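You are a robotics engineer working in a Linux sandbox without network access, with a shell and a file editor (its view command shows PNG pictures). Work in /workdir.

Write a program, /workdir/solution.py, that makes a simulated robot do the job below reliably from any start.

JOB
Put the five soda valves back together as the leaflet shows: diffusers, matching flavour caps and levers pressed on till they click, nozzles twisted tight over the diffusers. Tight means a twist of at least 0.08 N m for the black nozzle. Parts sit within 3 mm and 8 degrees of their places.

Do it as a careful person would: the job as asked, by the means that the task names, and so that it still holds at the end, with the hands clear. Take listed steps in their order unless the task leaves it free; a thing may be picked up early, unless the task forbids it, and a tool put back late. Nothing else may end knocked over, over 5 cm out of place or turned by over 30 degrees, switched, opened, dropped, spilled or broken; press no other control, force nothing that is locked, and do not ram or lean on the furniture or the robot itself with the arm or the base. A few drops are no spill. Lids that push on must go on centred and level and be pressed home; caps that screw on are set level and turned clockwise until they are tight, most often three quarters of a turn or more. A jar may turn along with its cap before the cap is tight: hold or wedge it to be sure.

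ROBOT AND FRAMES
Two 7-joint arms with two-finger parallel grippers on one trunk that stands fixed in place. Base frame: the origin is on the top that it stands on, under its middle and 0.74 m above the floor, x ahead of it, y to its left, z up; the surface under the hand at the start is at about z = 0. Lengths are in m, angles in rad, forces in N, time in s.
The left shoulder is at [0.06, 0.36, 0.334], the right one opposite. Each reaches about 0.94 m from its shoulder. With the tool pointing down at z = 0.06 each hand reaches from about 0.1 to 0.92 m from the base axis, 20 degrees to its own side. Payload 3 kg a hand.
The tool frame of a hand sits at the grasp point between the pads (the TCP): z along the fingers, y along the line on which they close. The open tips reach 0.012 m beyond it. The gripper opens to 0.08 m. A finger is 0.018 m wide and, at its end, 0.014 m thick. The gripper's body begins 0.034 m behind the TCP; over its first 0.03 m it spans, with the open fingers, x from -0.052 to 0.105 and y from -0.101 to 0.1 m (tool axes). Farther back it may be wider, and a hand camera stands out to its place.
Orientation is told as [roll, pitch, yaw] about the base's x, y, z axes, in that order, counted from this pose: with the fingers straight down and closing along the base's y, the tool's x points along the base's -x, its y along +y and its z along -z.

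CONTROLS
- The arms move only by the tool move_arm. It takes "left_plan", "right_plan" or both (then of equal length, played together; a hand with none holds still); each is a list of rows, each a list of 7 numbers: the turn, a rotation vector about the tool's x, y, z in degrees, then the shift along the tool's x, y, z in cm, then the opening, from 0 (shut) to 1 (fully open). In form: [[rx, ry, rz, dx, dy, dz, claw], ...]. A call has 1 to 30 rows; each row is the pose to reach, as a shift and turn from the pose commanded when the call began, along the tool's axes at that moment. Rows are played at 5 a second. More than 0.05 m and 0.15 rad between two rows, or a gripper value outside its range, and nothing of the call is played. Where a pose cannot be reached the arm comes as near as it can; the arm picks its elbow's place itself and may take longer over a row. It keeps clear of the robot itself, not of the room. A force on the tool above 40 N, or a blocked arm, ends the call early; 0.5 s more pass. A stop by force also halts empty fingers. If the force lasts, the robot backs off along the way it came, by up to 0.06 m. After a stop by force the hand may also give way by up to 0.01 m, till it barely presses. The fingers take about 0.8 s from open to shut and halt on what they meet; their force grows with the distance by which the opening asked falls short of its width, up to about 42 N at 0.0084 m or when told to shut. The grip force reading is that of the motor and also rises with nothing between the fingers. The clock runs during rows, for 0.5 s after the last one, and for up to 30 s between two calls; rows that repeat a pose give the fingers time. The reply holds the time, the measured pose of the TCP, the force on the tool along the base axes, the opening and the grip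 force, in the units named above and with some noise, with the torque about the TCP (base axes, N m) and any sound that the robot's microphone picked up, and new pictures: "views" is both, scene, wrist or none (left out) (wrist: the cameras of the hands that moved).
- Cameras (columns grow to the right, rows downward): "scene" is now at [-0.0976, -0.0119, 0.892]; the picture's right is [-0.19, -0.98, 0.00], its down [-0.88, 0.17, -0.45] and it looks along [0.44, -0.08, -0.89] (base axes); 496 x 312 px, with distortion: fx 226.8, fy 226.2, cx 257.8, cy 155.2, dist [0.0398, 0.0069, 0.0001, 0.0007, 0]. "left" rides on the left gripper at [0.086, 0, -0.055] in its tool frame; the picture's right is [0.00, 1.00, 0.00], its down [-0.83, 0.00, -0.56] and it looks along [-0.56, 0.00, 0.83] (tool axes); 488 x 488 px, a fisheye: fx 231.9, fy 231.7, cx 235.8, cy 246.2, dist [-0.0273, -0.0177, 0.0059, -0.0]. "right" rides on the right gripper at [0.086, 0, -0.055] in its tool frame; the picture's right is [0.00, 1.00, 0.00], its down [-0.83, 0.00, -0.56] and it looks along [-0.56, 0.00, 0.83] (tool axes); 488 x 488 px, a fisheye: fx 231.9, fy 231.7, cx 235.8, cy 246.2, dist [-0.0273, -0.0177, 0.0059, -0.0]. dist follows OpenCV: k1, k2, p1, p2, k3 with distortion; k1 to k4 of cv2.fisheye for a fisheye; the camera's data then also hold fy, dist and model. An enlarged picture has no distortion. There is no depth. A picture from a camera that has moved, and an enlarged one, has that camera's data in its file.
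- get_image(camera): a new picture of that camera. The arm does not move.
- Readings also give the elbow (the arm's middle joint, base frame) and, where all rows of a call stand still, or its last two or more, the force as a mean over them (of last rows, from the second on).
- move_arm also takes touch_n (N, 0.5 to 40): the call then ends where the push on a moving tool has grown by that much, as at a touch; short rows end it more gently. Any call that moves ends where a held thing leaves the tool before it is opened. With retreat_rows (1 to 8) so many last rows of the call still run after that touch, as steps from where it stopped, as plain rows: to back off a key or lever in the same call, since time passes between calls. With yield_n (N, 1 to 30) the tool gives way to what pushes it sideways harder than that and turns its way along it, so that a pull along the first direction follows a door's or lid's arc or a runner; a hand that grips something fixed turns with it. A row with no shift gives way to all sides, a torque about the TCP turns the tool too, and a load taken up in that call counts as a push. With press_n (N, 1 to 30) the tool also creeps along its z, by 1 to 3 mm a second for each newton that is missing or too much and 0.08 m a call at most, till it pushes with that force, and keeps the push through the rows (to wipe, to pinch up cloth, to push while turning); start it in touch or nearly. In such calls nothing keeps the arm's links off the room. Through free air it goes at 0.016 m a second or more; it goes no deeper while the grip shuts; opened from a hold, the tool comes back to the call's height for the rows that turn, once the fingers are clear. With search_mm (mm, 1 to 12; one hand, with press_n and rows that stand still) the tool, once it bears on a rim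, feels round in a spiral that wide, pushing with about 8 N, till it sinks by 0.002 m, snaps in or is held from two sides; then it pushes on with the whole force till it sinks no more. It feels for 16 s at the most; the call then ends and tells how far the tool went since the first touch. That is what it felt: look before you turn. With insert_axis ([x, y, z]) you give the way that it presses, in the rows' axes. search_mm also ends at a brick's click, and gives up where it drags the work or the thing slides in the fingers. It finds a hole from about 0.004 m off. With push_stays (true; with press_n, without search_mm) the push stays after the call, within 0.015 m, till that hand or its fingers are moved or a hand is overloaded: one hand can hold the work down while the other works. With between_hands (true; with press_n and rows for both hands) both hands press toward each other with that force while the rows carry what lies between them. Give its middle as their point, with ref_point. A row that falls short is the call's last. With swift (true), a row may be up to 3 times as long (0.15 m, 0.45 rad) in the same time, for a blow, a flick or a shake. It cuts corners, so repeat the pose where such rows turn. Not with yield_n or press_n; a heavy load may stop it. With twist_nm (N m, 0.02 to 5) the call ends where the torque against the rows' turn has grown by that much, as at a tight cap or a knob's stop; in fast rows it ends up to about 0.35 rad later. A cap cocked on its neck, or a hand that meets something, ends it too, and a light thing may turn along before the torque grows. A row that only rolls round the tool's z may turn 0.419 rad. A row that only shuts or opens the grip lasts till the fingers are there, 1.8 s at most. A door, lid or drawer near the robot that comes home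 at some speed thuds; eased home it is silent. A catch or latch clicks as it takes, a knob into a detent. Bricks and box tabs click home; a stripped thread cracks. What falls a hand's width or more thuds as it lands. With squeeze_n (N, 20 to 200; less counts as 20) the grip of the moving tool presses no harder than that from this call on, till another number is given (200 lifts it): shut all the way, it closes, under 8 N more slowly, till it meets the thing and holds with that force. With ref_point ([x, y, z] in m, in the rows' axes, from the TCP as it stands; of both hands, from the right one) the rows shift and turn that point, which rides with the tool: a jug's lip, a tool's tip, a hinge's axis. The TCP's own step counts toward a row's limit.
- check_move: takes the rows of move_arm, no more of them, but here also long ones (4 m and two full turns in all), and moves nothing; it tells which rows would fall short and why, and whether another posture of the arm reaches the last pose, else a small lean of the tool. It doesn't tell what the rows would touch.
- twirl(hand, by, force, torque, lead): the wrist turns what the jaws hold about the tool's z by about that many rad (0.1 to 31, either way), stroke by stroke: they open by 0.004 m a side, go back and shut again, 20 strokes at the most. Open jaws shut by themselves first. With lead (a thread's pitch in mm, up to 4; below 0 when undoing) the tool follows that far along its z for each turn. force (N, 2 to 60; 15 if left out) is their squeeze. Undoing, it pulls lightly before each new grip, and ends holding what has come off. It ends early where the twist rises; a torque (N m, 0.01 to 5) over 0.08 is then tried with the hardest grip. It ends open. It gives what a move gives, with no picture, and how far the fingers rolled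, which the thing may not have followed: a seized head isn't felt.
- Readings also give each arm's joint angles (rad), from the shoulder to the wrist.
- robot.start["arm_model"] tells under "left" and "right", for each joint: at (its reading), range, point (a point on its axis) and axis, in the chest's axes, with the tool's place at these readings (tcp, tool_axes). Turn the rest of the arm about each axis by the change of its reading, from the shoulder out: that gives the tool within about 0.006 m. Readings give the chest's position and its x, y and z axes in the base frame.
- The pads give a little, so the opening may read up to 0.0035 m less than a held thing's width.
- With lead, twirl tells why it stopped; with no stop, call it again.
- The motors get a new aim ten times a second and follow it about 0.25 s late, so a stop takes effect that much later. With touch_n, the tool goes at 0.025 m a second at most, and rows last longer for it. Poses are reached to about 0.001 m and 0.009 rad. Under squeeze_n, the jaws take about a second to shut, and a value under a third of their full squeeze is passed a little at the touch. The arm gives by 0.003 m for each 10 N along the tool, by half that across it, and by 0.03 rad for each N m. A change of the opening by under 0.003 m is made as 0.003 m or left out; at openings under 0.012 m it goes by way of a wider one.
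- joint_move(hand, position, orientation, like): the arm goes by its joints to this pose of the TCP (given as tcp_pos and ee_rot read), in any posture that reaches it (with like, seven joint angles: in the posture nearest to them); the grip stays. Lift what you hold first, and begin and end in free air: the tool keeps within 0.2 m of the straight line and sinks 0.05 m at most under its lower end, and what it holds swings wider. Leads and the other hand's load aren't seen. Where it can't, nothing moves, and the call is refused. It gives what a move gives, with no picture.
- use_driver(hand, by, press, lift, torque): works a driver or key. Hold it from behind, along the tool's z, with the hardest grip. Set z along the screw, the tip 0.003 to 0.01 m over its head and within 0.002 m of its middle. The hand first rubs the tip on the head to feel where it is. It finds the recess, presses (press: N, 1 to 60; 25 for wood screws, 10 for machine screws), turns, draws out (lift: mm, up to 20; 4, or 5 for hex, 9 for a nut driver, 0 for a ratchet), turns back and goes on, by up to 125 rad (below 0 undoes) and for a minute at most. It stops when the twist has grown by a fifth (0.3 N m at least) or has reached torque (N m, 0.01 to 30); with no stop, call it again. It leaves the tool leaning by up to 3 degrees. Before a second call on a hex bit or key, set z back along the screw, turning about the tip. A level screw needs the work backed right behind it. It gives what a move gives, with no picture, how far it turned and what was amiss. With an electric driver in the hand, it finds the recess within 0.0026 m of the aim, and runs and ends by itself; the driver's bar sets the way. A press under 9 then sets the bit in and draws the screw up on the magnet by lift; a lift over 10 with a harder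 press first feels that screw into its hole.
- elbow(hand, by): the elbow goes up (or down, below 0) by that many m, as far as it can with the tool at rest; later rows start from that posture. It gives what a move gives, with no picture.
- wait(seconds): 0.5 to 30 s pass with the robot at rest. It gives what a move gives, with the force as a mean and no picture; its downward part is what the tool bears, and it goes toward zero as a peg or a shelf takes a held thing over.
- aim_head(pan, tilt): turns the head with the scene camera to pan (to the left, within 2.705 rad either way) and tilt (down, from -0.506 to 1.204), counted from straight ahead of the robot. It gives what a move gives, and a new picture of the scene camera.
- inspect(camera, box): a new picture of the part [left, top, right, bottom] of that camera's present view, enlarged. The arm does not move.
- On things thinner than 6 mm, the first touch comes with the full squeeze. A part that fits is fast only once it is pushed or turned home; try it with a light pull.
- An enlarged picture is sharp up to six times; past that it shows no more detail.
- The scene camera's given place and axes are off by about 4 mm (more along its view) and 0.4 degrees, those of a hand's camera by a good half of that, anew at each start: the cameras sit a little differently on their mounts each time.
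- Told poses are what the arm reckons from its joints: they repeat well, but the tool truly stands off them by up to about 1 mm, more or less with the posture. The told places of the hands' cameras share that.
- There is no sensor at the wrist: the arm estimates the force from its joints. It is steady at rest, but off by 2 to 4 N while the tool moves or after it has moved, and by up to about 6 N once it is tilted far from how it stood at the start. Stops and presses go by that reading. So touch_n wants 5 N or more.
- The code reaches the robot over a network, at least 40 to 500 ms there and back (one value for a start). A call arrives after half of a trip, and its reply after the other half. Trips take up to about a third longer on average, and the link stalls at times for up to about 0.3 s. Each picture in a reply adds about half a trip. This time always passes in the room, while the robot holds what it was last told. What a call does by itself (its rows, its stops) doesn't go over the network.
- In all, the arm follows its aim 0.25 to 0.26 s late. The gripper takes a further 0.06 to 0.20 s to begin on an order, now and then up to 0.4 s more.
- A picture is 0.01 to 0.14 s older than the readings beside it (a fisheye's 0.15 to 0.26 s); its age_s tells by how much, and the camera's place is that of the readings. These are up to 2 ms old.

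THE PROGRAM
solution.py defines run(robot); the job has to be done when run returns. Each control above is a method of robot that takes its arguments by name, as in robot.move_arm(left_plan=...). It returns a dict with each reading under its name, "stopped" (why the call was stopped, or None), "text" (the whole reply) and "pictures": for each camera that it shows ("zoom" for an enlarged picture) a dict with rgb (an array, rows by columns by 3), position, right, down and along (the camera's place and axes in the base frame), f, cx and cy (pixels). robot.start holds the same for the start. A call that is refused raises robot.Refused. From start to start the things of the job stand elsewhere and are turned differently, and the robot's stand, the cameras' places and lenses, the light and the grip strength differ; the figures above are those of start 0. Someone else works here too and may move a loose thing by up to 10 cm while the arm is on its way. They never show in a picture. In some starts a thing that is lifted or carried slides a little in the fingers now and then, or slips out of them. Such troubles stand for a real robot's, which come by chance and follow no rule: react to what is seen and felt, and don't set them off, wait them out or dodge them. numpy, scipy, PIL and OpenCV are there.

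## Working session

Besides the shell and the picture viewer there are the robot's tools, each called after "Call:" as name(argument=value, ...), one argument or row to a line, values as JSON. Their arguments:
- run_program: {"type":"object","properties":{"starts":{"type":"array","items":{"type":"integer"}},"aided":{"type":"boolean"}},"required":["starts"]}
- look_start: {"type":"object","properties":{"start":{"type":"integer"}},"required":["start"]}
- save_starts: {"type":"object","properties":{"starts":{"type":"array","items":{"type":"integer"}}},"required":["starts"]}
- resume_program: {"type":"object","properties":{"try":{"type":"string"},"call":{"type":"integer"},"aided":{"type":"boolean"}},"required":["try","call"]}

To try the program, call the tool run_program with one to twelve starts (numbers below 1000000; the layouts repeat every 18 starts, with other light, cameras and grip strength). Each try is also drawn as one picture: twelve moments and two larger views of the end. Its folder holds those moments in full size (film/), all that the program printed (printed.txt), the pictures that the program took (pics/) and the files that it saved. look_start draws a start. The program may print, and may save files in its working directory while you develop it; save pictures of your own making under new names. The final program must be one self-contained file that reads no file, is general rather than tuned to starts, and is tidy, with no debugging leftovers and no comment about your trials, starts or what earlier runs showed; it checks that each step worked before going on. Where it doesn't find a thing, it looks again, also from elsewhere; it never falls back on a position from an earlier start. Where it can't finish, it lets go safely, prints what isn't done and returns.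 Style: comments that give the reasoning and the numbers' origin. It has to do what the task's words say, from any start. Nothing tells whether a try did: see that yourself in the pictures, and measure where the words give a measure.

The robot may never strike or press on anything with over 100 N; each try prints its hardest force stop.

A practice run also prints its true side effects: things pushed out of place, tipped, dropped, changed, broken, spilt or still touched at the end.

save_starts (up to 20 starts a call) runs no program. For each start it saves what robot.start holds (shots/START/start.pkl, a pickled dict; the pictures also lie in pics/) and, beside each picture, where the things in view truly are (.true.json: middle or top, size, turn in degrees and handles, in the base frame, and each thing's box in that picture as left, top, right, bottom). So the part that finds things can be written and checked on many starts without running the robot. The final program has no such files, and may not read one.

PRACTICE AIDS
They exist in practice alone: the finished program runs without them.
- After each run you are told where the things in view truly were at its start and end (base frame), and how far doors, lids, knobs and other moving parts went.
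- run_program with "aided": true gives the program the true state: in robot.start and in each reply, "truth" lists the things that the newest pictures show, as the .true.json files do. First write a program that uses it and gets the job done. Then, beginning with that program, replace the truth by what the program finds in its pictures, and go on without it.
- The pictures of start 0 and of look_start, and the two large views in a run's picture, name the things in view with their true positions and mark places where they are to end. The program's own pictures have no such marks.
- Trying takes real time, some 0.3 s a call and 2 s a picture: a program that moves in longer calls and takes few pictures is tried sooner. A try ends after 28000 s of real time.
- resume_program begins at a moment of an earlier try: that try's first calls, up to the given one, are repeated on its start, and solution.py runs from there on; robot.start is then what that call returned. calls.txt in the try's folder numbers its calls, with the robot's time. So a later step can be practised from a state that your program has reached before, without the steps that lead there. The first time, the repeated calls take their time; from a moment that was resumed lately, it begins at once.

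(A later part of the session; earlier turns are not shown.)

```bash
cd /workdir; cat src/c_arm.py
```

```text
# ----------------------------------------------------------------------------------- the arms

FULL_GAP = 0.08
ROW_SHIFT, ROW_TURN = 0.04, 0.135       # a little under what one row may hold
# From the arm model. The elbow stands beside the axes of upper arm and forearm, and the wrist
# behind the TCP and beside the tool's axis.
UPPER_ARM, FOREARM, ELBOW_ASIDE, WRIST_BACK, WRIST_ASIDE = 0.316, 0.384, 0.0825, 0.207, 0.088
OPEN_LANE = 0.35        # the x that is equally far from the shoulders and the leaflet
BALL_RADIUS = 0.065     # a row of such balls covers the housings of wrist and forearm
# The robot keeps a wrist this far from the other arm's shoulder. Between the two figures, the
# elbow has to give way, which it does along rows but not in a move by the joints.
NEAREST_TO_SHOULDER, CLEAR_OF_SHOULDER = 0.172, 0.22


def tool_axes(yaw, pitch=0.0):
    """Fingers down. A pitch above 0 tilts them toward the camera's side and lifts the camera."""
    return about_z(yaw) @ np.diag([-1.0, 1.0, -1.0]) @ about_y(pitch)


def raised(frame, height):
    return level(z=height) @ frame


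def backed(tool, length):
    return tool @ level(z=-length)


def turn_of(axes):
    return Rotation.from_matrix(axes).as_rotvec()


def corner(a, b, opposite):
    """The angle between two sides of a triangle."""
    return np.arccos((a ** 2 + b ** 2 - opposite ** 2) / (2 * a * b))


def rows_needed(start, end):
    step = start.inverse() @ end
    return max(np.linalg.norm(step.origin) / ROW_SHIFT, np.linalg.norm(turn_of(step.axes)) / ROW_TURN)


def shares(count):
    return np.linspace(0, 1, int(count) + 2)[1:]


class Arm:
    def __init__(self, robot, name):
        self.robot, self.name = robot, name
        self.side = 1 if name == 'left' else -1
        model = robot.start['arm_model'][name]
        self.shoulder = np.add(robot.start['chest position'], model['point'][0])
        self.other_shoulder = self.shoulder * [1, -1, 1]
        self.senses = np.resize([-self.side, 1], 7)     # the two arms count their turns mirrored
        # Some of each range is kept in hand, and the elbow is never stretched straight.
        low, high = np.transpose(model['range'])
        self.ranges = (low + [0.3, 0.1, 0.1, 0.8, 0.2, 0.2, 0.12],
                       high - [0.3, 0.1, 0.1, 0.015, 0.2, 0.1, 0.12])
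        # From here its camera sees its half of the table, and the other arm passes underneath.
        self.rest = Frame(self.shoulder + [0.25, 0, 0.286], tool_axes(0, np.radians(22)))
        self.reading = robot.start
        self.opening = FULL_GAP
        self.trim = np.zeros(6)
        self.clicks = 0
        self.first_tool = self.tool
        self.load = None        # the part in the fingers, in the tool's frame
        self.source = None      # and where it was taken from
        self.barred = []        # poses that it has failed to get to

    @property
    def tool(self):
        turn = Rotation.from_euler('xyz', self.reading[f'{self.name}_ee_rot']).as_matrix()
        return Frame(np.array(self.reading[f'{self.name}_tcp_pos']), turn @ tool_axes(0))

    @property
    def angles(self):
        return np.array(self.reading[f'{self.name}_joint angles'])

    @property
    def gap(self):
        return self.reading[f'{self.name}_finger_gap']

    @property
    def held(self):
        return self.load.within(self.tool)

    @property
    def resting(self):
        return np.linalg.norm(self.tool.origin - self.rest.origin) < 0.01

    # Where it can go

    def links(self, angles):
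        """The frames of elbow, wrist and tool for these joint angles."""
        bearing, lean, swivel, bend, twist, nod, roll = angles * self.senses
        elbow = (level(*self.shoulder, bearing) @ tilted(lean)
                 @ level(0, 0, UPPER_ARM, swivel) @ level(ELBOW_ASIDE) @ tilted(bend))
        wrist = elbow @ level(-ELBOW_ASIDE, 0, FOREARM, twist) @ tilted(nod)
        return elbow, wrist, wrist @ level(-WRIST_ASIDE, 0, WRIST_BACK, roll)

    def balls(self, angles):
        elbow, wrist, tool = self.links(angles)
        return np.vstack([tool.outward(np.outer([-0.16, -0.21, -0.26], UP)),
                          np.linspace(wrist.origin, elbow.origin, 8)])

    def off_other_shoulder(self, angles):
        return np.hypot(*(self.balls(angles) - self.other_shoulder)[:, :2].T).min()

    def gate(self, angles):
        """For a posture hard by the other shoulder, a pose farther out and higher up; else None."""
        tool, lack = self.links(angles)[2], CLEAR_OF_SHOULDER - self.off_other_shoulder(angles)
        out = np.r_[unit((tool.origin - self.other_shoulder)[:2]), 1]
        return level(*(lack + 0.025) * out) @ tool if lack > 0 else None

    def posture(self, tool):
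        """The joint angles that reach a pose with the elbow straight up, or None."""
        upper, fore = np.hypot([UPPER_ARM, FOREARM], ELBOW_ASIDE)
        upper_kink, fore_kink = np.arctan2(ELBOW_ASIDE, [UPPER_ARM, FOREARM])
        across, z = unit(np.cross(UP, tool.origin - self.shoulder)), tool.axes[:, 2]
        if in_plane := abs(z @ across) < 0.015:     # it leans sideways by no more than a pose's error
            z = z - (z @ across) * across
        flange = tool.origin - WRIST_BACK * z - self.shoulder
        wrist = flange - WRIST_ASIDE * unit(np.cross(z, across))
        for _ in range(12):
            length = np.linalg.norm(wrist)
            if not 0.1 < length < upper + fore:
                return None
            lean = np.arccos(wrist[2] / length) - corner(upper, length, fore) - upper_kink
            bend = np.pi - corner(upper, fore, length) + upper_kink + fore_kink
            axes = about_z(heading(wrist)) @ about_y(lean + bend)
            # The wrist stands on the side from which the forearm comes, and that depends on it.
            before, wrist = wrist, flange - WRIST_ASIDE * unit(axes[:, 2] - (axes[:, 2] @ z) * z)
            if in_plane or np.linalg.norm(wrist - before) < 0.0003:
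                break
        else:
            return None
        twist = 0.0 if in_plane else heading(z @ axes)
        hand = (axes @ about_z(twist)).T @ tool.axes
        nod, roll = np.arctan2(hand[0, 2], hand[2, 2]), np.arctan2(hand[1, 0], hand[1, 1])
        low, high = self.ranges
        angles = self.senses * [heading(before), lean, 0, bend, twist, nod, roll]
        angles = low + (angles - low) % (2 * np.pi)
        # A nearly straight wrist would have to whirl round to keep up a sideways lean.
        return angles if (angles < high).all() and (in_plane or nod > 0.2) else None

    def was_barred_from(self, tool):
        return any(rows_needed(tool, other) < 0.5 for other in self.barred)

    def posture_above(self, tool, height, drift):
        """Over a pose, and by the drift toward the open lane between the trunk and the leaflet;
        at the ends of the arm's reach, a little farther out or in."""
        x, _, z = tool.origin
        tool = level(np.clip(OPEN_LANE - x, -drift, drift), 0, max(height - z, 0)) @ tool
        out = unit((tool.origin - self.shoulder)[:2])
        postures = (self.posture(level(*shift * out) @ tool) for shift in (0, 0.02, -0.02, 0.05, -0.05, -0.1))
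        return next((angles for angles in postures if angles is not None), None)

    def ways(self, goal):
        """Lists of postures that lead up, across and down to a pose, the lowest way first. The
        hand turns on the way across or, where there is no room for that, before or after it."""
        end = self.posture(goal)
        for drift, height in itertools.product((0.0, 0.1), (0.0, 0.13, 0.17, 0.24, 0.33, 0.42)):
            up, down = (self.posture_above(tool, height, drift) for tool in (self.tool, goal))
            if all(angles is not None for angles in (up, down, end)):
                for turn in (up, np.r_[up[:6], down[6]], np.r_[down[:6], up[6]]):
                    yield height, [self.angles, up, turn, down, end]

    def rows(self, way):
        steps = [self.tool.inverse() @ pose for pose in way]
        return {f'{self.name}_plan': [
            np.r_[np.degrees(turn_of(step.axes)), 100 * step.origin, self.opening / FULL_GAP].tolist()
            for step in steps]}

    def accepts(self, way):
        """The robot's own verdict, which also knows its body and the other arm."""
        return 'fall short' not in self.robot.check_move(**self.rows(way))['text']

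    # Moving

    def call(self, control, **arguments):
        try:
            self.reading = control(**arguments)
        except self.robot.Refused as refusal:
            raise Barred(f'the {self.name} arm refused: {refusal}') from refusal
        self.clicks += any(sound in str(self.reading.get('heard')) for sound in ('snap', 'click'))
        if self.load and self.gap < 0.002:
            lost, self.load = self.load, None
            raise Setback(f'the {lost.name} slipped out of the fingers')
        return self.reading

    def swing(self, postures, goal):
        """Go by the joints. Along rows the elbow would wander outward as the hand turns."""
        stops = []
        for start, end in itertools.pairwise(postures):
            change = np.abs(end - start)
            if change.max() > 0.04:
                # In legs of 0.8 rad the tool stays as near the straight line as the control demands.
                stops += [start + share * (end - start) for share in shares(change[:6].max() / 0.8)]
        stops = [postures[0], *stops[:-1], postures[-1]]
        for start, end in itertools.pairwise(stops):
            tool = goal if end is stops[-1] else self.links(end)[2]
            orientation = Rotation.from_matrix(tool.axes @ tool_axes(0)).as_euler('xyz')
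            self.call(self.robot.joint_move, hand=self.name, position=tool.origin.tolist(),
                      orientation=orientation.tolist(), like=end.tolist())
            if self.reading['stopped']:
                raise Setback(self.reading['stopped'])
        # The arm follows 0.25 s late, and a picture is as much older than its readings.
        self.call(self.robot.wait, seconds=0.5)

    def play(self, way, **options):
        return self.call(self.robot.move_arm, **self.rows(way), **options)

    def follow(self, way, slack=0.005, **options):
        """A row at rest ends a way, so that the reading tells where the next one begins."""
        reply = self.play(way + way[-1:], **options)
        if reply['stopped'] or np.linalg.norm(self.tool.origin - way[-1].origin) > slack:
            raise Setback(reply['stopped'] or f'the {self.name} arm fell short')

    def move(self, goal, **options):
        """Go straight to a pose."""
        start = self.tool
        step = start.inverse() @ goal
        self.follow([start @ Frame(s * step.origin, Rotation.from_rotvec(s * turn_of(step.axes)).as_matrix())
                     for s in shares(rows_needed(start, goal))], **options)

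    def settle(self, goal, **options):
        """One move ends up to about 1 mm off; moving by what is left gets nearer."""
        for _ in range(3):
            self.move(goal, **options)
            if np.hypot(*(self.tool.origin - goal.origin)[:2]) < 0.0005:
                break

    def set_fingers(self, opening):
        self.opening = opening
        self.play([self.tool])

    def press(self, force, rows=4, **options):
        """Push straight down, however the hand is tilted."""
        down = (-self.tool.axes[2]).tolist()
        return self.play(rows * [self.tool], press_n=force, insert_axis=down, **options)

    # Looking

    def picture(self, data):
        # The pads give, so the fingers stand a little wider than the reading says.
        hand = [solid.within(self.tool) for solid in hand_solids(self.gap + 0.001)]
        return Picture(data, self.trim, hand[:HAND_IN_VIEW])

    def look(self):
        return self.picture(self.robot.get_image(camera=self.name)['pictures'][self.name])

    def enlarge(self, points):
        """The camera rides on the hand, so its very first view serves to aim an enlarged one."""
        wide = Picture(self.robot.start['pictures'][self.name])
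        points = self.first_tool.outward(self.tool.inward(points))
        return self.picture(enlarged(self.robot, self.name, wide, points))

    def close_up(self, part, around):
        return self.enlarge(np.vstack([solid.box_corners(around) for solid in part.solids()]))
```

```bash
cd /workdir; cat src/d_plan.py
```

```text
# ----------------------------------------------------------------------------------- planning

LIFT = 0.03             # frees a part from its pin or socket; the rack's, at 0.02, are the deepest
TIP_CLEARANCE = 0.003
SPARE = 0.01            # by which the open fingers stand wider than a part


@dataclass(frozen=True, order=True)
class Hold:
    """A way to hold a part. Leaning and high holds get at parts that stand hard by other things."""
    cost: float
    pitch: float        # degrees
    rise: float = 0.0   # how much higher than usual the fingers grip
    short: float = 0.0  # how far short of the part's axis
    aside: float = 0.0  # and how far beside it, so that one finger draws the part in


HOLDS = sorted(Hold(abs(pitch - 1) / 16 + rise / 0.003, pitch, rise)
               for pitch in range(-16, 49, 8) for rise in (0, 0.003, 0.007))
# These are less sure, which does for moving a part to a better place.
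SLIGHT_HOLDS = [Hold(6, -24), Hold(6, -32), Hold(6, 56, short=0.004), Hold(8, 56, short=0.008),
                Hold(9, 60, short=0.006),
                *(Hold(8, pitch, 0.0095) for pitch in range(-16, 41, 8)),
                *(Hold(9, pitch, 0.007, short, aside) for pitch in (-18, -10, 0, 16, 32, 48)
                  for short in (-0.003, 0.003) for aside in (0, -0.018, 0.018))]


class Scene:
    """What stands where."""

    def __init__(self, table, block, rack, leaflet):
        self.table, self.block, self.rack, self.leaflet = table, block, rack, leaflet
        self.flavours = list(FLAVOURS)      # of the valves, put in order once the rings are read
        self.loose = []
        self.doubted = []       # loose parts that a close look did not bear out
        self.fitted = {}        # by kind and valve
        self.squeeze = 0.0      # by which the margins are cut when nothing else is left

    def seat(self, kind, valve):
        return self.block @ seat_of(kind, valve)

    def open_valves(self, kind):
        return [valve for valve in range(5) if (kind, valve) not in self.fitted]

    def valves_for(self, part):
        return [valve for valve in self.open_valves(part.kind)
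                if part.kind is not CAP or self.flavours[valve] == part.colour]

    def wanted(self, kind):
        """The surest of the loose parts, and no more of them than there are seats for."""
        parts = []
        for part in self.loose:
            if (part.kind is kind and sum(p.name == part.name for p in parts) < len(self.valves_for(part))
                    and all(np.linalg.norm(p.middle - part.middle) > 0.008 for p in self.doubted)):
                parts.append(part)
        return parts

    def things(self, without=None):
        placed = ((self.block, block_solids()), (self.rack, rack_solids()),
                  (self.leaflet, leaflet_solids()), (level(), robot_solids()))
        things = [solid.within(frame) for frame, solids in placed for solid in solids]
        for parts, margin in ((self.fitted.values(), 0.002), (self.loose, 0.004)):
            things += [solid for part in parts if part is not without for solid in part.solids(margin)]
        return [replace(solid, margin=solid.margin - self.squeeze) for solid in things]

    def obstacles(self, without=None):
        """The things, the table, and walls: what stands beyond the table's rim is not known."""
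        (_, right), (back, left) = self.table
        wide, low = (-2, 2), (-2, 0.35)
        # High up there is at least the room that the resting arms take.
        return self.things(without) + [
            box(wide, wide, (-1, 0), 0.001), box((back, 2), wide, wide, 0.01),
            box(wide, (left, 2), low, 0.01), box(wide, (max(left, 0.5), 2), wide, 0.01),
            box(wide, (-2, right), low, 0.01), box(wide, (-2, min(right, -0.5)), wide, 0.01)]

    def after(self, kind):
        """The scene as it will be when all parts up to this kind are on the block."""
        later, done = copy.copy(self), ORDER[:ORDER.index(kind) + 1]
        later.fitted = {seat: Part(seat[0], '', self.seat(*seat)) for seat in itertools.product(done, range(5))}
        later.loose = [part for part in self.loose if part.kind is LEVER]
        return later


@cache
def hand_skin(gap):
    """Points all over the hand, closer together on its smaller solids."""
    return np.vstack([solid.skin(np.clip(0.5 * solid.half.min(), 0.005, 0.012))
                      for solid in hand_solids(gap)])


def clearances(arm, angles, gap, obstacles, load=None):
    """The obstacles near a posture, each with the room that is left outside its margin."""
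    carried = [solid.corners() for solid in load.solids()] if load else []
    skin = arm.links(angles)[2].outward(np.vstack([hand_skin(round(gap, 3)), *carried]))
    balls = arm.balls(angles)
    points, radii = np.vstack([skin, balls]), np.repeat([0, BALL_RADIUS], [len(skin), len(balls)])
    low, high = (points - radii[:, None]).min(0) - 0.03, (points + radii[:, None]).max(0) + 0.03
    bottoms = points[:, 2] - radii - 0.03
    for solid in obstacles:
        if (solid.bounds[0] < high).all() and (solid.bounds[1] > low).all():
            near = bottoms < solid.bounds[1][2]
            yield solid, (solid.distance(points[near]) - radii[near]).min() - solid.margin


def crowding(arm, tool, gap, obstacles):
    """How near a pose comes to the obstacles: 0 in the open, infinite if it cannot be taken."""
    angles = arm.posture(tool)
    if angles is None or (apart := arm.off_other_shoulder(angles)) < NEAREST_TO_SHOULDER:
        return np.inf
    total = 300 * max(CLEAR_OF_SHOULDER - apart, 0)
    for _, room in clearances(arm, angles, gap, obstacles):
        if room < 0:
            return np.inf
        total += np.exp(-room / 0.005)
    return total


def is_clear(arm, postures, obstacles, spare):
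    """Whether a way keeps this much room, or at least the room that there is at its start.
    It is tried in steps that move the hand by 0.02 at the most."""
    def rooms(angles):
        return clearances(arm, angles, max(arm.gap, arm.opening), obstacles, arm.load)

    least = {solid: min(room - 0.001, spare) for solid, room in rooms(postures[0])}
    steps = (start + share * (end - start) for start, end in itertools.pairwise(postures)
             for share in shares((np.abs(end - start) * [35, 35, 5, 25, 12, 12, 6]).max()))
    return all(arm.off_other_shoulder(angles) > CLEAR_OF_SHOULDER - 0.005
               and all(room > least.get(solid, spare) for solid, room in rooms(angles))
               for angles in steps)


def hover(tool):
    """Where the hand comes from and leaves to. From there its camera has the part in full view."""
    return backed(raised(tool, LIFT), 0.035)


def turned(tool, centre, count):
    """A pose swung round an upright axis in equal steps."""
    return [level(*centre, yaw) @ level(*-centre) @ tool
            for yaw in np.linspace(0, 2 * np.pi, count, endpoint=False)]


def ranked(arm, tools, width, obstacles, opening=None):
    """The poses in which the arm can grip or let go of a thing this wide, the best first, and
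    the cost of the best. If it may, the camera stays on the robot's side, where the rings are."""
    opening = opening or width + SPARE

    def cost(tool):
        total = np.inf if arm.was_barred_from(tool) else 0.1 * tool.axes[0, 0]
        for pose, gap in ((tool, opening), (tool, width), (raised(tool, LIFT), opening), (hover(tool), opening)):
            if total < np.inf:
                total += crowding(arm, pose, gap, obstacles) / 2
        return total

    costs = np.array([cost(tool) for tool in tools])
    return [tools[k] for k in costs.argsort() if costs[k] < np.inf], costs.min()


def grips(part, hold):
    """Lists of poses to grip a part in. Those of one list all hold it in the same way."""
    along = part.kind.grip + hold.rise
    point = part.frame.outward(UP * (part.kind.height - along if part.tilt == UPSIDE_DOWN else along))
    yaw = heading(part.axis if part.tilt == LYING else part.frame.axes[:, 0])
    tool = Frame(point + about_z(yaw) @ [hold.short, hold.aside, 0], tool_axes(yaw, np.radians(hold.pitch)))
    # A leaning hand dips with a corner.
    lowest = tool.outward(hand_skin(0))[:, 2].min()
    tool = raised(tool, max(part.bottom + TIP_CLEARANCE - lowest, 0))
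    if part.tilt == LYING or part.kind is LEVER:
        return [[tool] for tool in turned(tool, point, 4)]
    return [turned(tool, point, 36)]


def centred(part, tool):
    """A part in the tool's frame, once the pads have drawn it to their middle. One that stands on
    a round end may be said to face any way, so its y is laid along the tool's."""
    load = part.within(level(y=-tool.inward(part.middle)[1]) @ tool.inverse())
    spin = 0.0 if part.kind is LEVER or part.tilt == LYING else heading(load.frame.axes[1]) - np.pi / 2
    return replace(load, frame=load.frame @ level(yaw=spin))


def opening_for(part, tool):
    return min(centred(part, tool).width + 2 * abs(tool.inward(part.middle)[1]) + SPARE, FULL_GAP)


def can_grip(scene, arms, part):
    obstacles = scene.obstacles(without=part)
    return any(ranked(arm, tools, part.width, obstacles)[0]
               for hold in HOLDS for tools in grips(part, hold) for arm in arms)


def placings(load, target):
    """The poses that put a held part there. A lever stays the way round that it was in the rack."""
    return turned(target @ load.frame.inverse(), target.origin, 1 if load.kind is LEVER else 24)


def landing(load, spot):
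    """How a held part is set down on the table: as nearly upright as the hand can lean. The last
    10 or 20 degrees of a quarter turn may be left to the part's own weight."""
    tilts = (LYING,) if load.kind is LEVER else (0, 10, 20, 90, 100, 180)
    frames = [load.resting(spot, side * tilt).frame for tilt in tilts for side in (1, -1)]
    return max(frames, key=lambda frame: (frame @ load.frame.inverse()).outward(hand_skin(0))[:, 2].min() > 0.0015)


@dataclass
class Transfer:
    cost: float
    arm: Arm
    part: Part
    grips: list
    target: Frame
    valve: int | None = None


def transfers(scene, arms, part, hold, valves=(), spots=()):
    """All ways to bring a part in one hold to one of the valves or of the spots on the table."""
    obstacles = scene.obstacles(without=part)
    for arm, tools in itertools.product(arms, grips(part, hold)):
        load = centred(part, tools[0])
        tools, grip_cost = ranked(arm, tools, load.width, obstacles, opening_for(part, tools[0]))
        if not tools:
            continue
        if part.kind is LEVER:
            grip_cost += 100 * load.width   # its flat faces give a surer hold than its edges
        targets = {scene.seat(part.kind, valve): valve for valve in valves}
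        for target in [*targets, *(landing(load, spot) for spot in spots)]:
            places, cost = ranked(arm, placings(load, target), load.width, obstacles)
            # Each quarter turn that is left to do takes another transfer.
            cost += 10 * np.arccos(np.clip(target.axes[2, 2], -1, 1))
            if places:
                yield Transfer(hold.cost + grip_cost + cost, arm, part, tools, target, targets.get(target))


def best_transfer(scene, arms, part, holds, **destinations):
    best = None
    for hold in holds:
        if best and best.cost < hold.cost + 1.5:     # table and seat alone make up about 1.5
            break
        best = min(filter(None, [best, *transfers(scene, arms, part, hold, **destinations)]),
                   key=lambda transfer: transfer.cost, default=None)
    return best


def free_spots(scene, arms, part):
    """The two roomiest places on the table that are in easy reach of all these arms."""
    (_, right), (back, left) = scene.table
    points = np.array(list(itertools.product(np.arange(0.1, back, 0.02), np.arange(right, left, 0.02), [0.01])))
    room = np.min([solid.distance(points) for solid in scene.obstacles(without=part)
                   if solid.bounds[1][2] > 0], axis=0)
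    # An upright hand gets to the table from 0.32 to 0.78 off its shoulder.
    strain = np.max([np.abs(np.hypot(*(points - arm.shoulder)[:, :2].T) - 0.55) for arm in arms], axis=0)
    worth = np.where((strain < 0.23) & (room > 0.05), np.minimum(room, 0.15) - 0.1 * strain, 0)
    spots = []
    while worth.any() and len(spots) < 2:
        spots.append(level(*points[worth.argmax(), :2]))
        worth[np.linalg.norm(points - spots[-1].origin, axis=1) < 0.1] = 0
    return spots


def relocation(scene, arms, part):
    """A transfer to a free spot from which the part can go on to its seat."""
    upright, obstacles = part.resting(level()), scene.obstacles(without=part)
    load = centred(upright, grips(upright, HOLDS[0])[0][0])
    places = [tool for valve in scene.valves_for(part) for tool in placings(load, scene.seat(part.kind, valve))]
    able = [arm for arm in arms if ranked(arm, places, load.width, obstacles)[0]]
    spots = [spot for arm in arms for spot in free_spots(scene, [arm] if arm in able else arms, part)]
    return best_transfer(scene, arms, part, HOLDS + SLIGHT_HOLDS, spots=spots)


def straight_to_a_seat(scene, arms, parts):
    """A transfer of the part that is easiest to get at."""
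    for hold in HOLDS:
        found = [t for part in parts for t in transfers(scene, arms, part, hold, scene.valves_for(part))]
        if found:
            # The valve that the fewest parts can get to is served before they are used up.
            first = min(found, key=lambda t: (len({o.part for o in found if o.valve == t.valve}), t.cost))
            return best_transfer(scene, arms, first.part, HOLDS, valves=[first.valve])
    return None


def plan(scene, arms, kind):
    """The next transfer on the way to getting all parts of a kind on, or None."""
    def options():
        # Fallen parts are set up, and those that would be out of reach when their turn comes
        # are moved while there is room.
        movable = [part for other in (DIFFUSER, NOZZLE, CAP) for part in scene.wanted(other)]
        yield from (relocation(scene, arms, part) for part in movable
                    if part.tilt != UPRIGHT or not can_grip(scene.after(part.kind), arms, part))
        parts = scene.wanted(kind)
        # A lever does not stand by itself, so a fallen one goes on as it can be taken up.
        yield straight_to_a_seat(scene, arms, [part for part in parts if part.tilt == UPRIGHT or kind is LEVER])
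        # What is left has to change hands, or is hemmed in by a neighbour.
        movable += [part for part in scene.wanted(LEVER) if part.tilt == LYING]
        apart = {other: min((np.linalg.norm(other.middle - part.middle) for part in parts), default=1)
                 for other in movable}
        yield from (relocation(scene, arms, other) for other in sorted(apart, key=apart.get) if apart[other] < 0.12)

    return next(filter(None, options()), None)
```

```bash
cd /workdir; cat src/e_job.py; cat src/z_debug.py; cat tools/drop.py tools/build.sh tools/tr.sh tools/ctx.sh
```

```text
# ------------------------------------------------------------------------------------ the job

MOST_TRIES = 8          # of one step
MOST_STEPS = 30         # for the five parts of a kind; a fallen one takes up to six more
LIGHT_PUSH = 6          # just clear of the 2 to 4 N by which the force reading is off
BUMP = 12               # a push that ends a move near things; the reading may be off by up to 6 N
FIRM_PUSH = 28          # push fits take up to 24 N, and the reading may be 4 N high
TIGHT = 0.22            # N m; well over the 0.08 asked for, as the twist is only estimated
PLAIN = 0.7             # the share of its edges that an upright part shows at the least
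SURE = 0.5              # the share of a part's edges that has to show for it to be there
LIKELY = 0.36           # or, if it was heard or felt there; an empty seat yields up to a third


@dataclass
class Fitting:
    """A part that has been brought to its seat, but is not yet seen to be home."""
    arm: Arm
    seat: tuple         # kind and valve
    fast: bool = False  # it has clicked, or the twist has risen


class Job:
    def __init__(self, robot):
        self.robot = robot
        self.arms = [Arm(robot, 'left'), Arm(robot, 'right')]
        self.scene = None
        self.blocks = {}        # the block's frame as each arm reckons it
        self.fitting = None
        self.tours = 0
        self.upset = False      # whether a part may have fallen over

    def run(self):
        self.get_to_know_the_place()
        for kind in ORDER:
            for _ in range(MOST_STEPS):
                if not self.scene.open_valves(kind) and not self.fitting:
                    break
                self.persist(self.next_step, kind)
            else:
                raise Setback(f'no headway with the {kind.name}s')
        self.persist(self.rest, *self.arms)

    def persist(self, step, *arguments):
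        """After a setback the hands are taken out of the way, and the step begins with a new look."""
        for tries in range(1, MOST_TRIES + 1):
            try:
                if tries > 1:
                    self.withdraw()
                    self.survey()
                step(*arguments)
                return
            except Setback as setback:
                if tries == MOST_TRIES:
                    raise
                self.upset |= not isinstance(setback, Barred)
                print(f'Looking again: {setback}')

    # Getting about

    def travel(self, arm, goal):
        if way_out := arm.gate(arm.angles):
            arm.move(way_out, touch_n=BUMP)
        if abs(arm.angles[2]) > 0.6:
            arm.call(self.robot.elbow, hand=arm.name, by=0.3)
        way_in = arm.gate(arm.posture(goal)) if arm.posture(goal) is not None else None
        # On the move the hand keeps 0.008 farther off things than it does at work, if it can.
        obstacles = self.scene.obstacles() + [cylinder(*arm.other_shoulder[:2], 0.14, (0.24, 0.44))]
        refused = set()
        for height, way in ((height, way) for spare in (0.008, 0) for height, way in arm.ways(way_in or goal)
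                            if height not in refused and is_clear(arm, way, obstacles, spare)):
            with suppress(Barred):
                arm.swing(way, way_in or goal)
                break
            refused.add(height)
        else:
            raise Barred(f'the {arm.name} arm finds no clear way')
        if way_in:
            arm.move(goal, touch_n=BUMP)

    def approach(self, arm, tools):
        """Hover over the first of the poses that the arm can really get to; gives that pose."""
        for tool in tools[:10]:
            with suppress(Barred):
                self.travel(arm, hover(tool))
                if arm.accepts([raised(tool, LIFT), tool]):
                    return tool
            arm.barred.append(tool)
        raise Barred(f'the {arm.name} arm does not get there')

    def rest(self, *arms):
        for arm in arms:
            if not arm.resting:
                self.travel(arm, arm.rest)

    def make_room_for(self, arm):
        self.rest(*(other for other in self.arms if other is not arm))

    def withdraw(self):
        for arm in self.arms:
            if not arm.resting:
                with suppress(Setback):
                    self.back_off(arm)
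                if arm.load:
                    self.put_away(arm)
                self.rest(arm)

    # Looking

    def overview(self):
        """Enlarged pictures from the resting hands: each of its own side and of the middle."""
        pictures = []
        for arm in self.arms:
            if arm.opening < FULL_GAP:
                arm.set_fingers(FULL_GAP)
            for ys in ((0.05, 0.75), (-0.3, 0.3)):
                corners = list(itertools.product((0.02, 0.75), arm.side * np.array(ys), [0]))
                pictures.append(arm.enlarge(corners))
        return pictures

    def tour(self):
        """More pictures, from lower down and from other places each time."""
        self.tours += 1
        pictures, shift = [], about_z(2.0 * self.tours) @ [0.05, 0, 0]
        for arm in self.arms:
            for x, y in ((0.33, 0.45), (0.55, 0.4), (0.33, 0.1)):
                spot = shift + [x, arm.side * y, 0]
                with suppress(Barred):
                    self.travel(arm, Frame(spot + 0.38 * UP, arm.rest.axes))
                    pictures.append(arm.enlarge(spot + box(*2 * [(-0.28, 0.28)], (0, 0)).box_corners()))
            self.rest(arm)
        return pictures

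    def head_view(self):
        wide = Picture(self.robot.aim_head(pan=0, tilt=1.05)['pictures']['scene'])
        return [Picture(enlarged(self.robot, 'scene', wide, list(itertools.product((0.05, 0.8), ys, [0]))))
                for ys in ((-0.1, 0.75), (-0.75, 0.1))]

    def get_to_know_the_place(self):
        for arm in self.arms:
            # Nothing is mapped yet, so the hands first rise well over the leaflet's 0.28.
            arm.move(raised(arm.tool, 0.42 - arm.tool.origin[2]))
            arm.swing([arm.angles, arm.posture(arm.rest)], arm.rest)
        pictures = self.overview()
        low, high = table_bounds(pictures + self.head_view(), grid((0, 0.95), (-1, 1)))
        cells, frames = grid(*zip(low, high)), []
        for name, pattern in (('block', BLOCK_PATTERN), ('rack', RACK_PATTERN), ('leaflet', LEAFLET_PATTERN)):
            # The block is as pale and as wide as the leaflet, so once found it is left out.
            screens = [block_solids()[1].within(block) for block in frames[:1]]
            frame, score = locate(pictures, cells, pattern, screens)
            if score < 0.3:
                raise Setback(f'the {name} is not in view')
            frames.append(frame)
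        self.scene = Scene((low, high), *frames)
        self.map_parts(pictures)
        for arm in self.arms:
            self.persist(self.calibrate, arm)
        self.scene.flavours = ring_flavours(self.overview(), cells, self.scene.block)
        self.persist(self.survey)

    def calibrate(self, arm):
        scene, pictures = self.scene, []
        for yaw, height in ((-70, 0.07), (0, 0.13), (0, 0.05), (80, 0.07), (155, 0.1)):
            axes = tool_axes(-arm.side * np.radians(yaw))
            with suppress(Barred):
                self.approach(arm, [scene.block @ Frame(np.array([x, y, height]), axes)
                                    for y in sorted(VALVE_YS, key=abs) for x in (CAP.row, 0)])
                pictures.append(arm.look())
        if len(pictures) < 3:
            raise Setback(f'the {arm.name} arm does not get over the block')
        arm.trim, block, support = calibrate(pictures, scene.block, scene.things())
        self.blocks[arm] = block
        if support < SURE:
            raise Setback(f'the {arm.name} camera does not show the rings well enough')
        scene.block = level(*block.origin[:2], 0, heading(block.axes[:, 0]))
        self.rest(arm)

    def survey(self):
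        """Map the loose parts; if one is missing or seems out of reach, look from elsewhere too."""
        scene, pictures = self.scene, self.overview()
        self.map_parts(pictures)
        if scene.squeeze or any(len(scene.wanted(kind)) < len(scene.open_valves(kind)) for kind in ORDER):
            scene.doubted.clear()
            self.map_parts(pictures + self.tour())

    def map_parts(self, pictures):
        scene = self.scene
        low, high = scene.table
        cells = grid(*zip(low + 0.02, high - 0.02))
        scene.rack = locate(pictures, cells, RACK_PATTERN)[0]
        scene.loose = find_levers(pictures, scene.rack)
        for part in find_parts(pictures, cells, scene.things()):
            if part.kind is NOZZLE and not scene.open_valves(NOZZLE):
                part = replace(part, kind=LEVER).resting(part.frame, LYING)     # no other black thing is left
            scene.loose.append(part)

    # Handling

    def next_step(self, kind):
        scene = self.scene
        if self.fitting:
            self.reach_for_fitting()
            self.secure()
            return
        transfer = plan(scene, self.arms, kind)
        if not transfer:
            for arm in self.arms:
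                arm.barred.clear()
            scene.squeeze = min(scene.squeeze + 0.001, 0.003)
            raise Barred(f'no {kind.name} is in view and in reach')
        arm = transfer.arm
        self.make_room_for(arm)
        if not self.pick(arm, transfer.part, transfer.grips):
            return
        scene.squeeze = 0.0
        if transfer.valve is None:
            self.set_down(arm, transfer.target)
        else:
            self.fit(arm, transfer.valve)
            self.secure()

    def examine(self, arm, part):
        """Put the map right by a close look at a loose part; gives the part as it really rests."""
        scene, screens = self.scene, self.scene.things(without=part)
        in_rack = part.kind is LEVER and part.tilt == UPRIGHT
        # A lever that lies may point any way.
        picture = arm.close_up(part, 0.065 if part.kind is LEVER and not in_rack else 0.013)
        seen, support = fit_resting(picture, part, screens)
        if not in_rack and (self.upset or LIKELY < support < PLAIN):
            seen, support = fit_fallen(picture, part, screens)
        if support < SURE:
            scene.doubted.append(part)
            raise Barred(f'the {part.name} is not where it was')
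        scene.loose[scene.loose.index(part)] = seen
        return seen

    def pick(self, arm, part, tools):
        """Tells whether the part is in the hand; if not, it rests otherwise than was planned for."""
        arm.set_fingers(opening_for(part, tools[0]))
        grip = self.approach(arm, tools)
        seen = self.examine(arm, part)
        if np.linalg.norm(seen.axis - part.axis) > 0.1 or np.linalg.norm(seen.middle - part.middle) > 0.007:
            return False
        turn = heading(seen.axis) - heading(part.axis) if part.tilt == LYING else 0.0
        grip = level(*seen.middle, turn) @ level(*-part.middle) @ grip
        if not arm.accepts([raised(grip, LIFT), grip]):
            return False
        arm.move(raised(grip, LIFT))
        arm.move(grip, touch_n=BUMP)
        arm.set_fingers(0.0)
        # The pads centre the part and turn it square to them; along them it stays where it is.
        load = centred(seen, Frame(arm.tool.origin, grip.axes))
        # The pads give, so the opening reads up to 0.0035 under the width.
        if not -0.0045 < arm.gap - load.width < 0.002:
            raise Setback(f'the fingers missed the {part.name}')
        arm.load, arm.source = load, seen.frame
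        self.scene.loose.remove(seen)
        self.leave(arm)
        return True

    def leave(self, arm):
        # After a push the arm's aim lies some mm deeper than the hand, and the rows count from it.
        way = [raised(arm.tool, LIFT * share) for share in (0.2, 0.55, 1)] + [hover(arm.tool)]
        arm.follow(way, slack=0.015)

    def back_off(self, arm):
        """Leave with the held part, unless it holds fast where it is."""
        if not arm.load:
            arm.set_fingers(min(arm.gap + 0.008, FULL_GAP))
        elif arm.play([raised(arm.tool, 0.012)], touch_n=BUMP)['stopped']:
            self.let_go(arm)
        self.leave(arm)

    def carry(self, arm, target):
        tools, _ = ranked(arm, placings(arm.load, target), arm.load.width, self.scene.obstacles())
        return self.approach(arm, tools)

    def measure_seat(self, arm, kind, valve):
        screens = self.scene.things() + (arm.held.solids() if arm.load else [])
        return fit_block(arm.look(), self.blocks[arm], screens) @ seat_of(kind, valve)

    def aim(self, arm, target):
        """See how the part lies in the fingers by now; gives the pose that puts it on the target."""
        part, _ = fit_held(arm.close_up(arm.held, 0.008), arm.held, arm.tool)
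        arm.load = part.within(arm.tool.inverse())
        # A round part may face any way, so the hand turns by the least that sets its axis right.
        axes = Rotation.from_rotvec(np.cross(part.axis, target.axes[:, 2])).as_matrix() @ part.frame.axes
        return Frame(target.origin, target.axes if part.kind is LEVER else axes) @ arm.load.frame.inverse()

    def let_go(self, arm):
        load, arm.load = arm.load, None
        arm.set_fingers(load.width + SPARE)

    def set_down(self, arm, target):
        target = self.carry(arm, target) @ arm.load.frame
        part = replace(arm.load, frame=target)
        arm.move(raised(self.aim(arm, target), LIFT), touch_n=BUMP)
        if part.kind is LEVER and part.tilt == UPRIGHT:
            arm.press(10, search_mm=5)      # back into its socket in the rack
        else:
            part = part.resting(level(*part.middle[:2], part.bottom, heading(part.axis)), part.tilt)
        arm.press(LIGHT_PUSH, rows=16)      # time enough to creep down by the whole lift
        self.scene.loose.insert(0, part)
        self.let_go(arm)
        self.leave(arm)

    def put_away(self, arm):
        """Rid the hand of a part that does not go on, so that it can be gripped anew."""
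        load, obstacles = arm.load, self.scene.obstacles()
        targets = [landing(load, spot) for spot in free_spots(self.scene, [arm], load) if load.kind is not LEVER]
        self.set_down(arm, next((target for target in targets
                                 if ranked(arm, placings(load, target), load.width, obstacles)[0]), arm.source))

    def fit(self, arm, valve):
        scene, load, kind = self.scene, arm.load, arm.load.kind
        self.carry(arm, scene.seat(kind, valve))
        for search in (4, 6, 9):
            seat = self.measure_seat(arm, kind, valve)
            home = self.aim(arm, seat)
            if kind is not LEVER and seat.inward(home.origin)[2] > kind.grip + 0.009:
                raise Setback(f'the {load.name} has slid to the very tips of the fingers')
            # From here on the part may be on its seat, whatever else happens.
            scene.fitted[kind, valve] = replace(load, frame=seat)
            self.fitting = Fitting(arm, (kind, valve))
            if self.put_on(arm, home, search):
                self.fitting.fast = kind is not NOZZLE
                self.let_go(arm)
                self.leave(arm)
            else:
                self.back_off(arm)
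            if not arm.load:
                return
        raise Setback(f'the {load.name} does not go on')

    def put_on(self, arm, home, search):
        """Feel the held part into its seat; tells whether it clicked or, a nozzle, is on its boss."""
        kind, clicks = arm.load.kind, arm.clicks
        arm.move(raised(home, LIFT + 0.003), touch_n=BUMP)
        arm.settle(raised(home, kind.mouth - kind.seat + 0.005), touch_n=BUMP)
        arm.press(LIGHT_PUSH, rows=10)
        if arm.held.bottom > kind.mouth - 0.002:
            arm.press(10, search_mm=search)
        if kind is NOZZLE:
            return arm.held.bottom < kind.mouth + 0.004
        if arm.held.bottom > kind.seat + 0.004:
            arm.press(LIGHT_PUSH + 2, rows=8)
        return (arm.held.bottom < kind.mouth - 0.001 or arm.clicks > clicks) and self.press_home(arm, clicks)

    def secure(self):
        """Look at the part on its seat, and twist or push it till it is fast and right down."""
        scene, fitting = self.scene, self.fitting
        for _ in range(4):
            arm, part = fitting.arm, scene.fitted[fitting.seat]
            seen, support = fit_seated(arm.close_up(part, 0.01), part, scene.things(without=part))
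            if support < (LIKELY if fitting.fast else SURE):
                del scene.fitted[fitting.seat]
                self.fitting = None
                raise Setback(f'the {part.name} is not on its seat')
            if fitting.fast and seen.bottom - part.bottom < 0.003:
                break
            fitting.fast |= self.tighten() if part.kind is NOZZLE else self.push_home(arm, seen, part)
            self.leave(fitting.arm)
        else:
            print(f'The {part.name} on the {scene.flavours[fitting.seat[1]]} valve may not be fast.')
        self.fitting = None

    def reach_for_fitting(self):
        """Hover upright over the part that is being fitted; gives the pose to grip it in. The
        other hand takes over where the one that brought the part only gets there leaning."""
        scene, fitting = self.scene, self.fitting
        part = scene.fitted[fitting.seat]
        point, width = part.frame.outward(UP * (part.kind.grip + 0.004)), 2 * part.kind.radius
        tools = {arm: ranked(arm, turned(Frame(point, tool_axes(0)), point, 12), width, scene.obstacles(part))[0]
                 for arm in self.arms}
        arm = fitting.arm = max(self.arms, key=lambda arm: (bool(tools[arm]), arm is fitting.arm))
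        self.make_room_for(arm)
        arm.set_fingers(width + SPARE)
        grip = self.approach(arm, tools[arm])
        seat = self.measure_seat(arm, *fitting.seat)
        scene.fitted[fitting.seat] = replace(part, frame=seat)
        return level(*seat.origin - part.frame.origin) @ grip

    def tighten(self):
        grip, arm = self.reach_for_fitting(), self.fitting.arm
        arm.settle(grip, touch_n=BUMP)
        reply = arm.call(self.robot.twirl, hand=arm.name, by=9, force=30, torque=TIGHT, lead=4)
        arm.set_fingers(2 * NOZZLE.radius + SPARE)
        return 'torque asked for' in (reply['stopped'] or '')

    def push_home(self, arm, seen, part):
        """Push on its top with the tips of the shut fingers."""
        clicks, point = arm.clicks, seen.frame.outward(UP * (seen.kind.height + 0.014))
        arm.set_fingers(0.0)
        tools, _ = ranked(arm, turned(Frame(point, tool_axes(0)), point, 4), 0.0, self.scene.obstacles(part))
        arm.move(self.approach(arm, tools), touch_n=BUMP)
        arm.press(LIGHT_PUSH)
        return self.press_home(arm, clicks)

    def press_home(self, arm, clicks):
        for force in (16, 22, FIRM_PUSH):
            arm.press(force)
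            if arm.clicks > clicks:
                break
        # The arm gives under a push, so its aim lies deeper than the hand; this takes that back.
        arm.press(LIGHT_PUSH)
        return arm.clicks > clicks


def run(robot):
    job = Job(robot)
    try:
        job.run()
    except Setback as setback:
        print(f'Not finished: {setback}')


# ================= DEBUG HOOKS (development only)
import pickle as _pk, time as _t, traceback as _tb
np.set_printoptions(precision=4, suppress=True, linewidth=200)
_LOG = []; _S = {'n': 0, 'truth': None, 'clock': 0, 't0': _t.time()}
def _say(*a):
    with open('trace.txt', 'a') as f: print(f"[{_S['n']} {_S['clock']:.0f}s]", *a, file=f)
class _Spy:
    def __init__(s, robot): s._r = robot; s.start = robot.start; s.Refused = robot.Refused
    def __getattr__(s, name):
        def call(**kw):
            try: r = getattr(s._r, name)(**kw); _S['n'] += 1
            except s.Refused as e: _say('  REFUSED', name, kw.get('position'), str(e)[:300]); raise
            if r.get('truth'): _S['truth'] = r['truth']
            _S['clock'] = r.get('clock', _S['clock'])
            h = kw.get('hand') or next((k[:-5] for k in kw if k.endswith('_plan')), None)
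            if name == 'check_move':
                if 'short' in r['text']: _say('  CHECK', r['text'][:260])
            elif h and 'clock' in r:
                extra = [l[:200] for l in r['text'].split('\n') if not l.startswith(('clock', 'left_', 'right_', 'chest', 'head pan', 'left joints', 'right joints', 'stops so'))]
                _say('   .', name[:5], h[0], {k: v for k, v in kw.items() if not k.endswith(('_plan', 'axis', 'hand', 'position', 'orientation', 'like'))} or '', *[r[h + k] for k in ('_tcp_pos', '_ee_rot', '_contact_force', '_finger_gap')], 'j3', r[h + '_joint angles'][2], 'el', r[h + '_elbow'][2], extra or '', r['stopped'] if name == 'twirl' else '')
            return r
        return call
def _near(part):
    T = [t for t in _S['truth'] or [] if t['name'].endswith(part.kind.name)]
    if not T: return ''
    mid = part.frame.outward(UP * part.kind.height / 2); t = min(T, key=lambda t: np.linalg.norm(mid - t['centre']))
    return f"vs truth {np.round((mid - t['centre']) * 1000, 1)} tilt {t['tilt']} {t['name']}"
def _wrap(name, tell):
    old = globals()[name]
    def new(*a, **k):
        if _S.get('in'): return old(*a, **k)
        t = _t.time(); _S['in'] = name == 'fit_fallen'; r = old(*a, **k); _S['in'] = False; _LOG.append((name, _S['n'], _freeze(a), _freeze(r), _S['truth'])); _say(name, tell(a, r), '%.1fs' % (_t.time() - t)); return r
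    globals()[name] = new
def _freeze(x):
    if isinstance(x, Picture):
        d = dict(x.data); key = id(x.data['rgb'])
        d['rgb'] = _S.setdefault(key, (x.data['rgb'], cv2.imencode('.png', np.asarray(x.data['rgb']))[1]))[1]
        step = x.told.inverse() @ x.camera
        return ('@Picture', d, np.r_[step.origin, turn_of(step.axes)], _freeze(x.screens))
    if isinstance(x, Frame): return ('@Frame', x.origin, x.axes)
    if isinstance(x, Solid): return ('@Solid', _freeze(x.frame), x.half, x.margin, x.rounding)
    if isinstance(x, Kind): return ('@Kind', x.name)
    if isinstance(x, Part): return ('@Part', _freeze(x.kind), x.colour, _freeze(x.frame))
    if isinstance(x, Scene): return ('@Scene', _freeze(vars(x)))
    if isinstance(x, (Arm, Transfer)): return None
    if isinstance(x, dict): return {_freeze(k): _freeze(v) for k, v in x.items()}
    if isinstance(x, (list, tuple)): return type(x)(_freeze(v) for v in x)
    if isinstance(x, np.ndarray) and x.ndim == 3: return ('@grid', x[0, 0], x[-1, -1])
    return x
for _n in [n for n in globals() if n in ('fit_resting', 'fit_held', 'fit_seated', 'fit_fallen')]:
    _wrap(_n, lambda a, r: f"{r[0].name} {r[0].middle} sup {r[1]:.2f} moved {np.round((r[0].middle - a[1].middle) * 1000, 1)} axis {r[0].axis.round(2)} {_near(r[0])}")
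_wrap('fit_block', lambda a, r: np.round((r.origin - a[1].origin) * 1000, 2))
_wrap('calibrate', lambda a, r: f"{len(a[0])} views trim {r[0]} block {r[1].origin} {heading(r[1].axes[:, 0]):.4f} sup {r[2]:.2f}")
_wrap('locate', lambda a, r: f"{r[0].origin} {heading(r[0].axes[:, 0]):.3f} {r[1]:.2f}")
_wrap('table_bounds', lambda a, r: r)
_wrap('ring_flavours', lambda a, r: r)
_wrap('find_parts', lambda a, r: [f"{p.name} {p.middle[:2].round(3)}" for p in r])
_wrap('find_levers', lambda a, r: [p.middle[:2].round(3) for p in r])
_wrap('plan', lambda a, r: r and f"{r.part.name} {r.part.middle[:2]} {r.arm.name} valve {r.valve} to {r.target.origin} grips {len(r.grips)} pitch {np.degrees(np.arcsin(r.grips[0].axes[2,0])):.0f} cost {r.cost:.2f}")
_run = run
def print(*a, _p=print, **k):
    _p(*a, **k)
    if 'file' not in k: _say('PRINT', *a)
def run(robot):
    try: _run(_Spy(robot))
    finally:
        _pk.dump(_LOG, open('log.pkl', 'wb')); print('calls', _S['n'], 'clock', _S['clock'], 'real %.0f' % (_t.time() - _S['t0']))

# practice only: let parts fall on their way
_carry = Job.carry
def _dropping(self, arm, target):
    rng = _S.setdefault('rng', np.random.default_rng(int(abs(self.robot.start['pictures']['left']['f']) * 1e4)))
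    left = _S.setdefault('drops', dict(DROPS)); k = arm.load.kind.name
    if not (left.get(k) and target.origin[2] > 0.045 and arm.held.tilt == 0):
        return _carry(self, arm, target)
    left[k] -= 1; u = rng.uniform()
    if u < OVER_BLOCK:
        _carry(self, arm, target); arm.move(level(*rng.uniform(-.04, .04, 2)) @ arm.tool)
    else:
        way = unit((target.origin - arm.tool.origin) * [1, 1, 0])
        arm.move(raised(arm.tool, 0.06))
        with suppress(Setback):
            if k == 'lever': way = np.array([-2., -0.3, 0])
            arm.move(level(*way * rng.uniform(0.04, .06)) @ arm.tool @ tilted(rng.uniform(0.15, .5)))
    arm.opening = 0.05; load, arm.load = arm.load, None; arm.play([arm.tool]); arm.load = load
    _say('DROPPED', k, arm.tool.origin); arm.set_fingers(0.0); arm.set_fingers(0.0)
Job.carry = _dropping
#!/bin/sh
cd /workdir; cat src/[a-y]_*.py > solution.py; [ "$1" = final ] || cat src/z_debug.py >> solution.py; python -m pyflakes solution.py 2>/dev/null; python -c "import runpy; runpy.run_path('solution.py')"; wc -l solution.py
#!/bin/sh
# tr.sh run from to
awk -v a=$2 -v b=$3 '{n=substr($1,2)+0} n>=a && n<=b' /workdir/runs/$1/trace.txt | sed -E "s/; the commanded pose is now the measured one//; s/stopped in row [0-9]+ \((left|right) hand\): //; s/the (left|right) tool went since the first touch/went/; s/, or is held from two sides//; s/ el [0-9.]+//; s/   +/ /g; s/, / /g" | cut -c1-${W:-260}
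#!/bin/sh
# ctx.sh run nth-PRINT before after
L=$(grep -n "PRINT" /workdir/runs/$1/trace.txt | sed -n "$2p" | cut -d: -f1)
sed -n "$((L-$3)),$((L+${4:-0}))p" /workdir/runs/$1/trace.txt | sed -E "s/; the commanded pose is now the measured one//; s/stopped in row [0-9]+ \((left|right) hand\): //; s/the (left|right) tool went since the first touch/went/; s/, or is held from two sides//; s/ el [0-9.]+//; s/   +/ /g; s/, / /g" | cut -c1-${W:-200}
```

```bash
cd /workdir; for s in 0 2; do echo == $s; grep -nE "PRINT|DROPPED" runs/027_start$s/trace.txt | cut -c1-170; done
```

```text
== 0
187:[245 352s] DROPPED nozzle [0.5704 0.3144 0.1434]
189:[246 353s] PRINT Looking again: the black nozzle slipped out of the fingers
212:[271 403s] DROPPED nozzle [0.3349 0.1165 0.1434]
214:[272 404s] PRINT Looking again: the black nozzle slipped out of the fingers
267:[334 544s] DROPPED nozzle [ 0.3279 -0.0014  0.1324]
269:[335 546s] PRINT Looking again: the black nozzle slipped out of the fingers
295:[365 606s] DROPPED nozzle [0.331  0.0308 0.1319]
297:[366 608s] PRINT Looking again: the black nozzle slipped out of the fingers
321:[392 663s] DROPPED nozzle [0.2219 0.0213 0.1429]
323:[393 664s] PRINT Looking again: the black nozzle slipped out of the fingers
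453:[547 1033s] PRINT Looking again: the fingers missed the black nozzle
466:[560 1045s] PRINT Looking again: no nozzle is in view and in reach
489:[593 1144s] PRINT Looking again: stopped in row 1 (right hand): the force on the tool changed by as much as was asked; the commanded pose now lies on the row's line, 
510:[623 1179s] PRINT Looking again: no nozzle is in view and in reach
525:[644 1227s] PRINT Looking again: no nozzle is in view and in reach
548:[677 1321s] PRINT Looking again: stopped in row 1 (right hand): the force on the tool changed by as much as was asked; the commanded pose now lies on the row's line, 
570:[708 1358s] PRINT Looking again: no nozzle is in view and in reach
585:[729 1404s] PRINT Not finished: no nozzle is in view and in reach
586:[729 1404s] PRINT calls 729 clock 1403.7 real 1941
== 2
45:[78 87s] PRINT Looking again: the white diffuser is not where it was
192:[250 332s] DROPPED nozzle [0.3706 0.256  0.1456]
194:[251 333s] PRINT Looking again: the black nozzle slipped out of the fingers
212:[270 365s] PRINT Looking again: the black nozzle is not where it was
246:[317 456s] DROPPED nozzle [0.2275 0.2303 0.1403]
248:[318 458s] PRINT Looking again: the black nozzle slipped out of the fingers
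262:[333 481s] PRINT Looking again: the left arm does not get there
277:[349 505s] PRINT Looking again: the left arm does not get there
300:[374 557s] PRINT Looking again: the right arm does not get there
374:[458 725s] DROPPED nozzle [ 0.2781 -0.0221  0.1338]
376:[459 726s] PRINT Looking again: the black nozzle slipped out of the fingers
394:[478 758s] PRINT Looking again: the black nozzle is not where it was
419:[511 814s] PRINT Looking again: the black nozzle is not where it was
443:[541 870s] PRINT Looking again: the black nozzle is not where it was
481:[594 970s] DROPPED nozzle [0.2809 0.0109 0.1333]
483:[595 971s] PRINT Looking again: the black nozzle slipped out of the fingers
510:[630 1036s] PRINT Looking again: the black nozzle is not where it was
534:[660 1092s] PRINT Looking again: the black nozzle is not where it was
570:[709 1185s] DROPPED nozzle [0.3733 0.3513 0.1434]
572:[710 1187s] PRINT Not finished: the black nozzle slipped out of the fingers
573:[710 1187s] PRINT calls 710 clock 1186.7 real 1466
```

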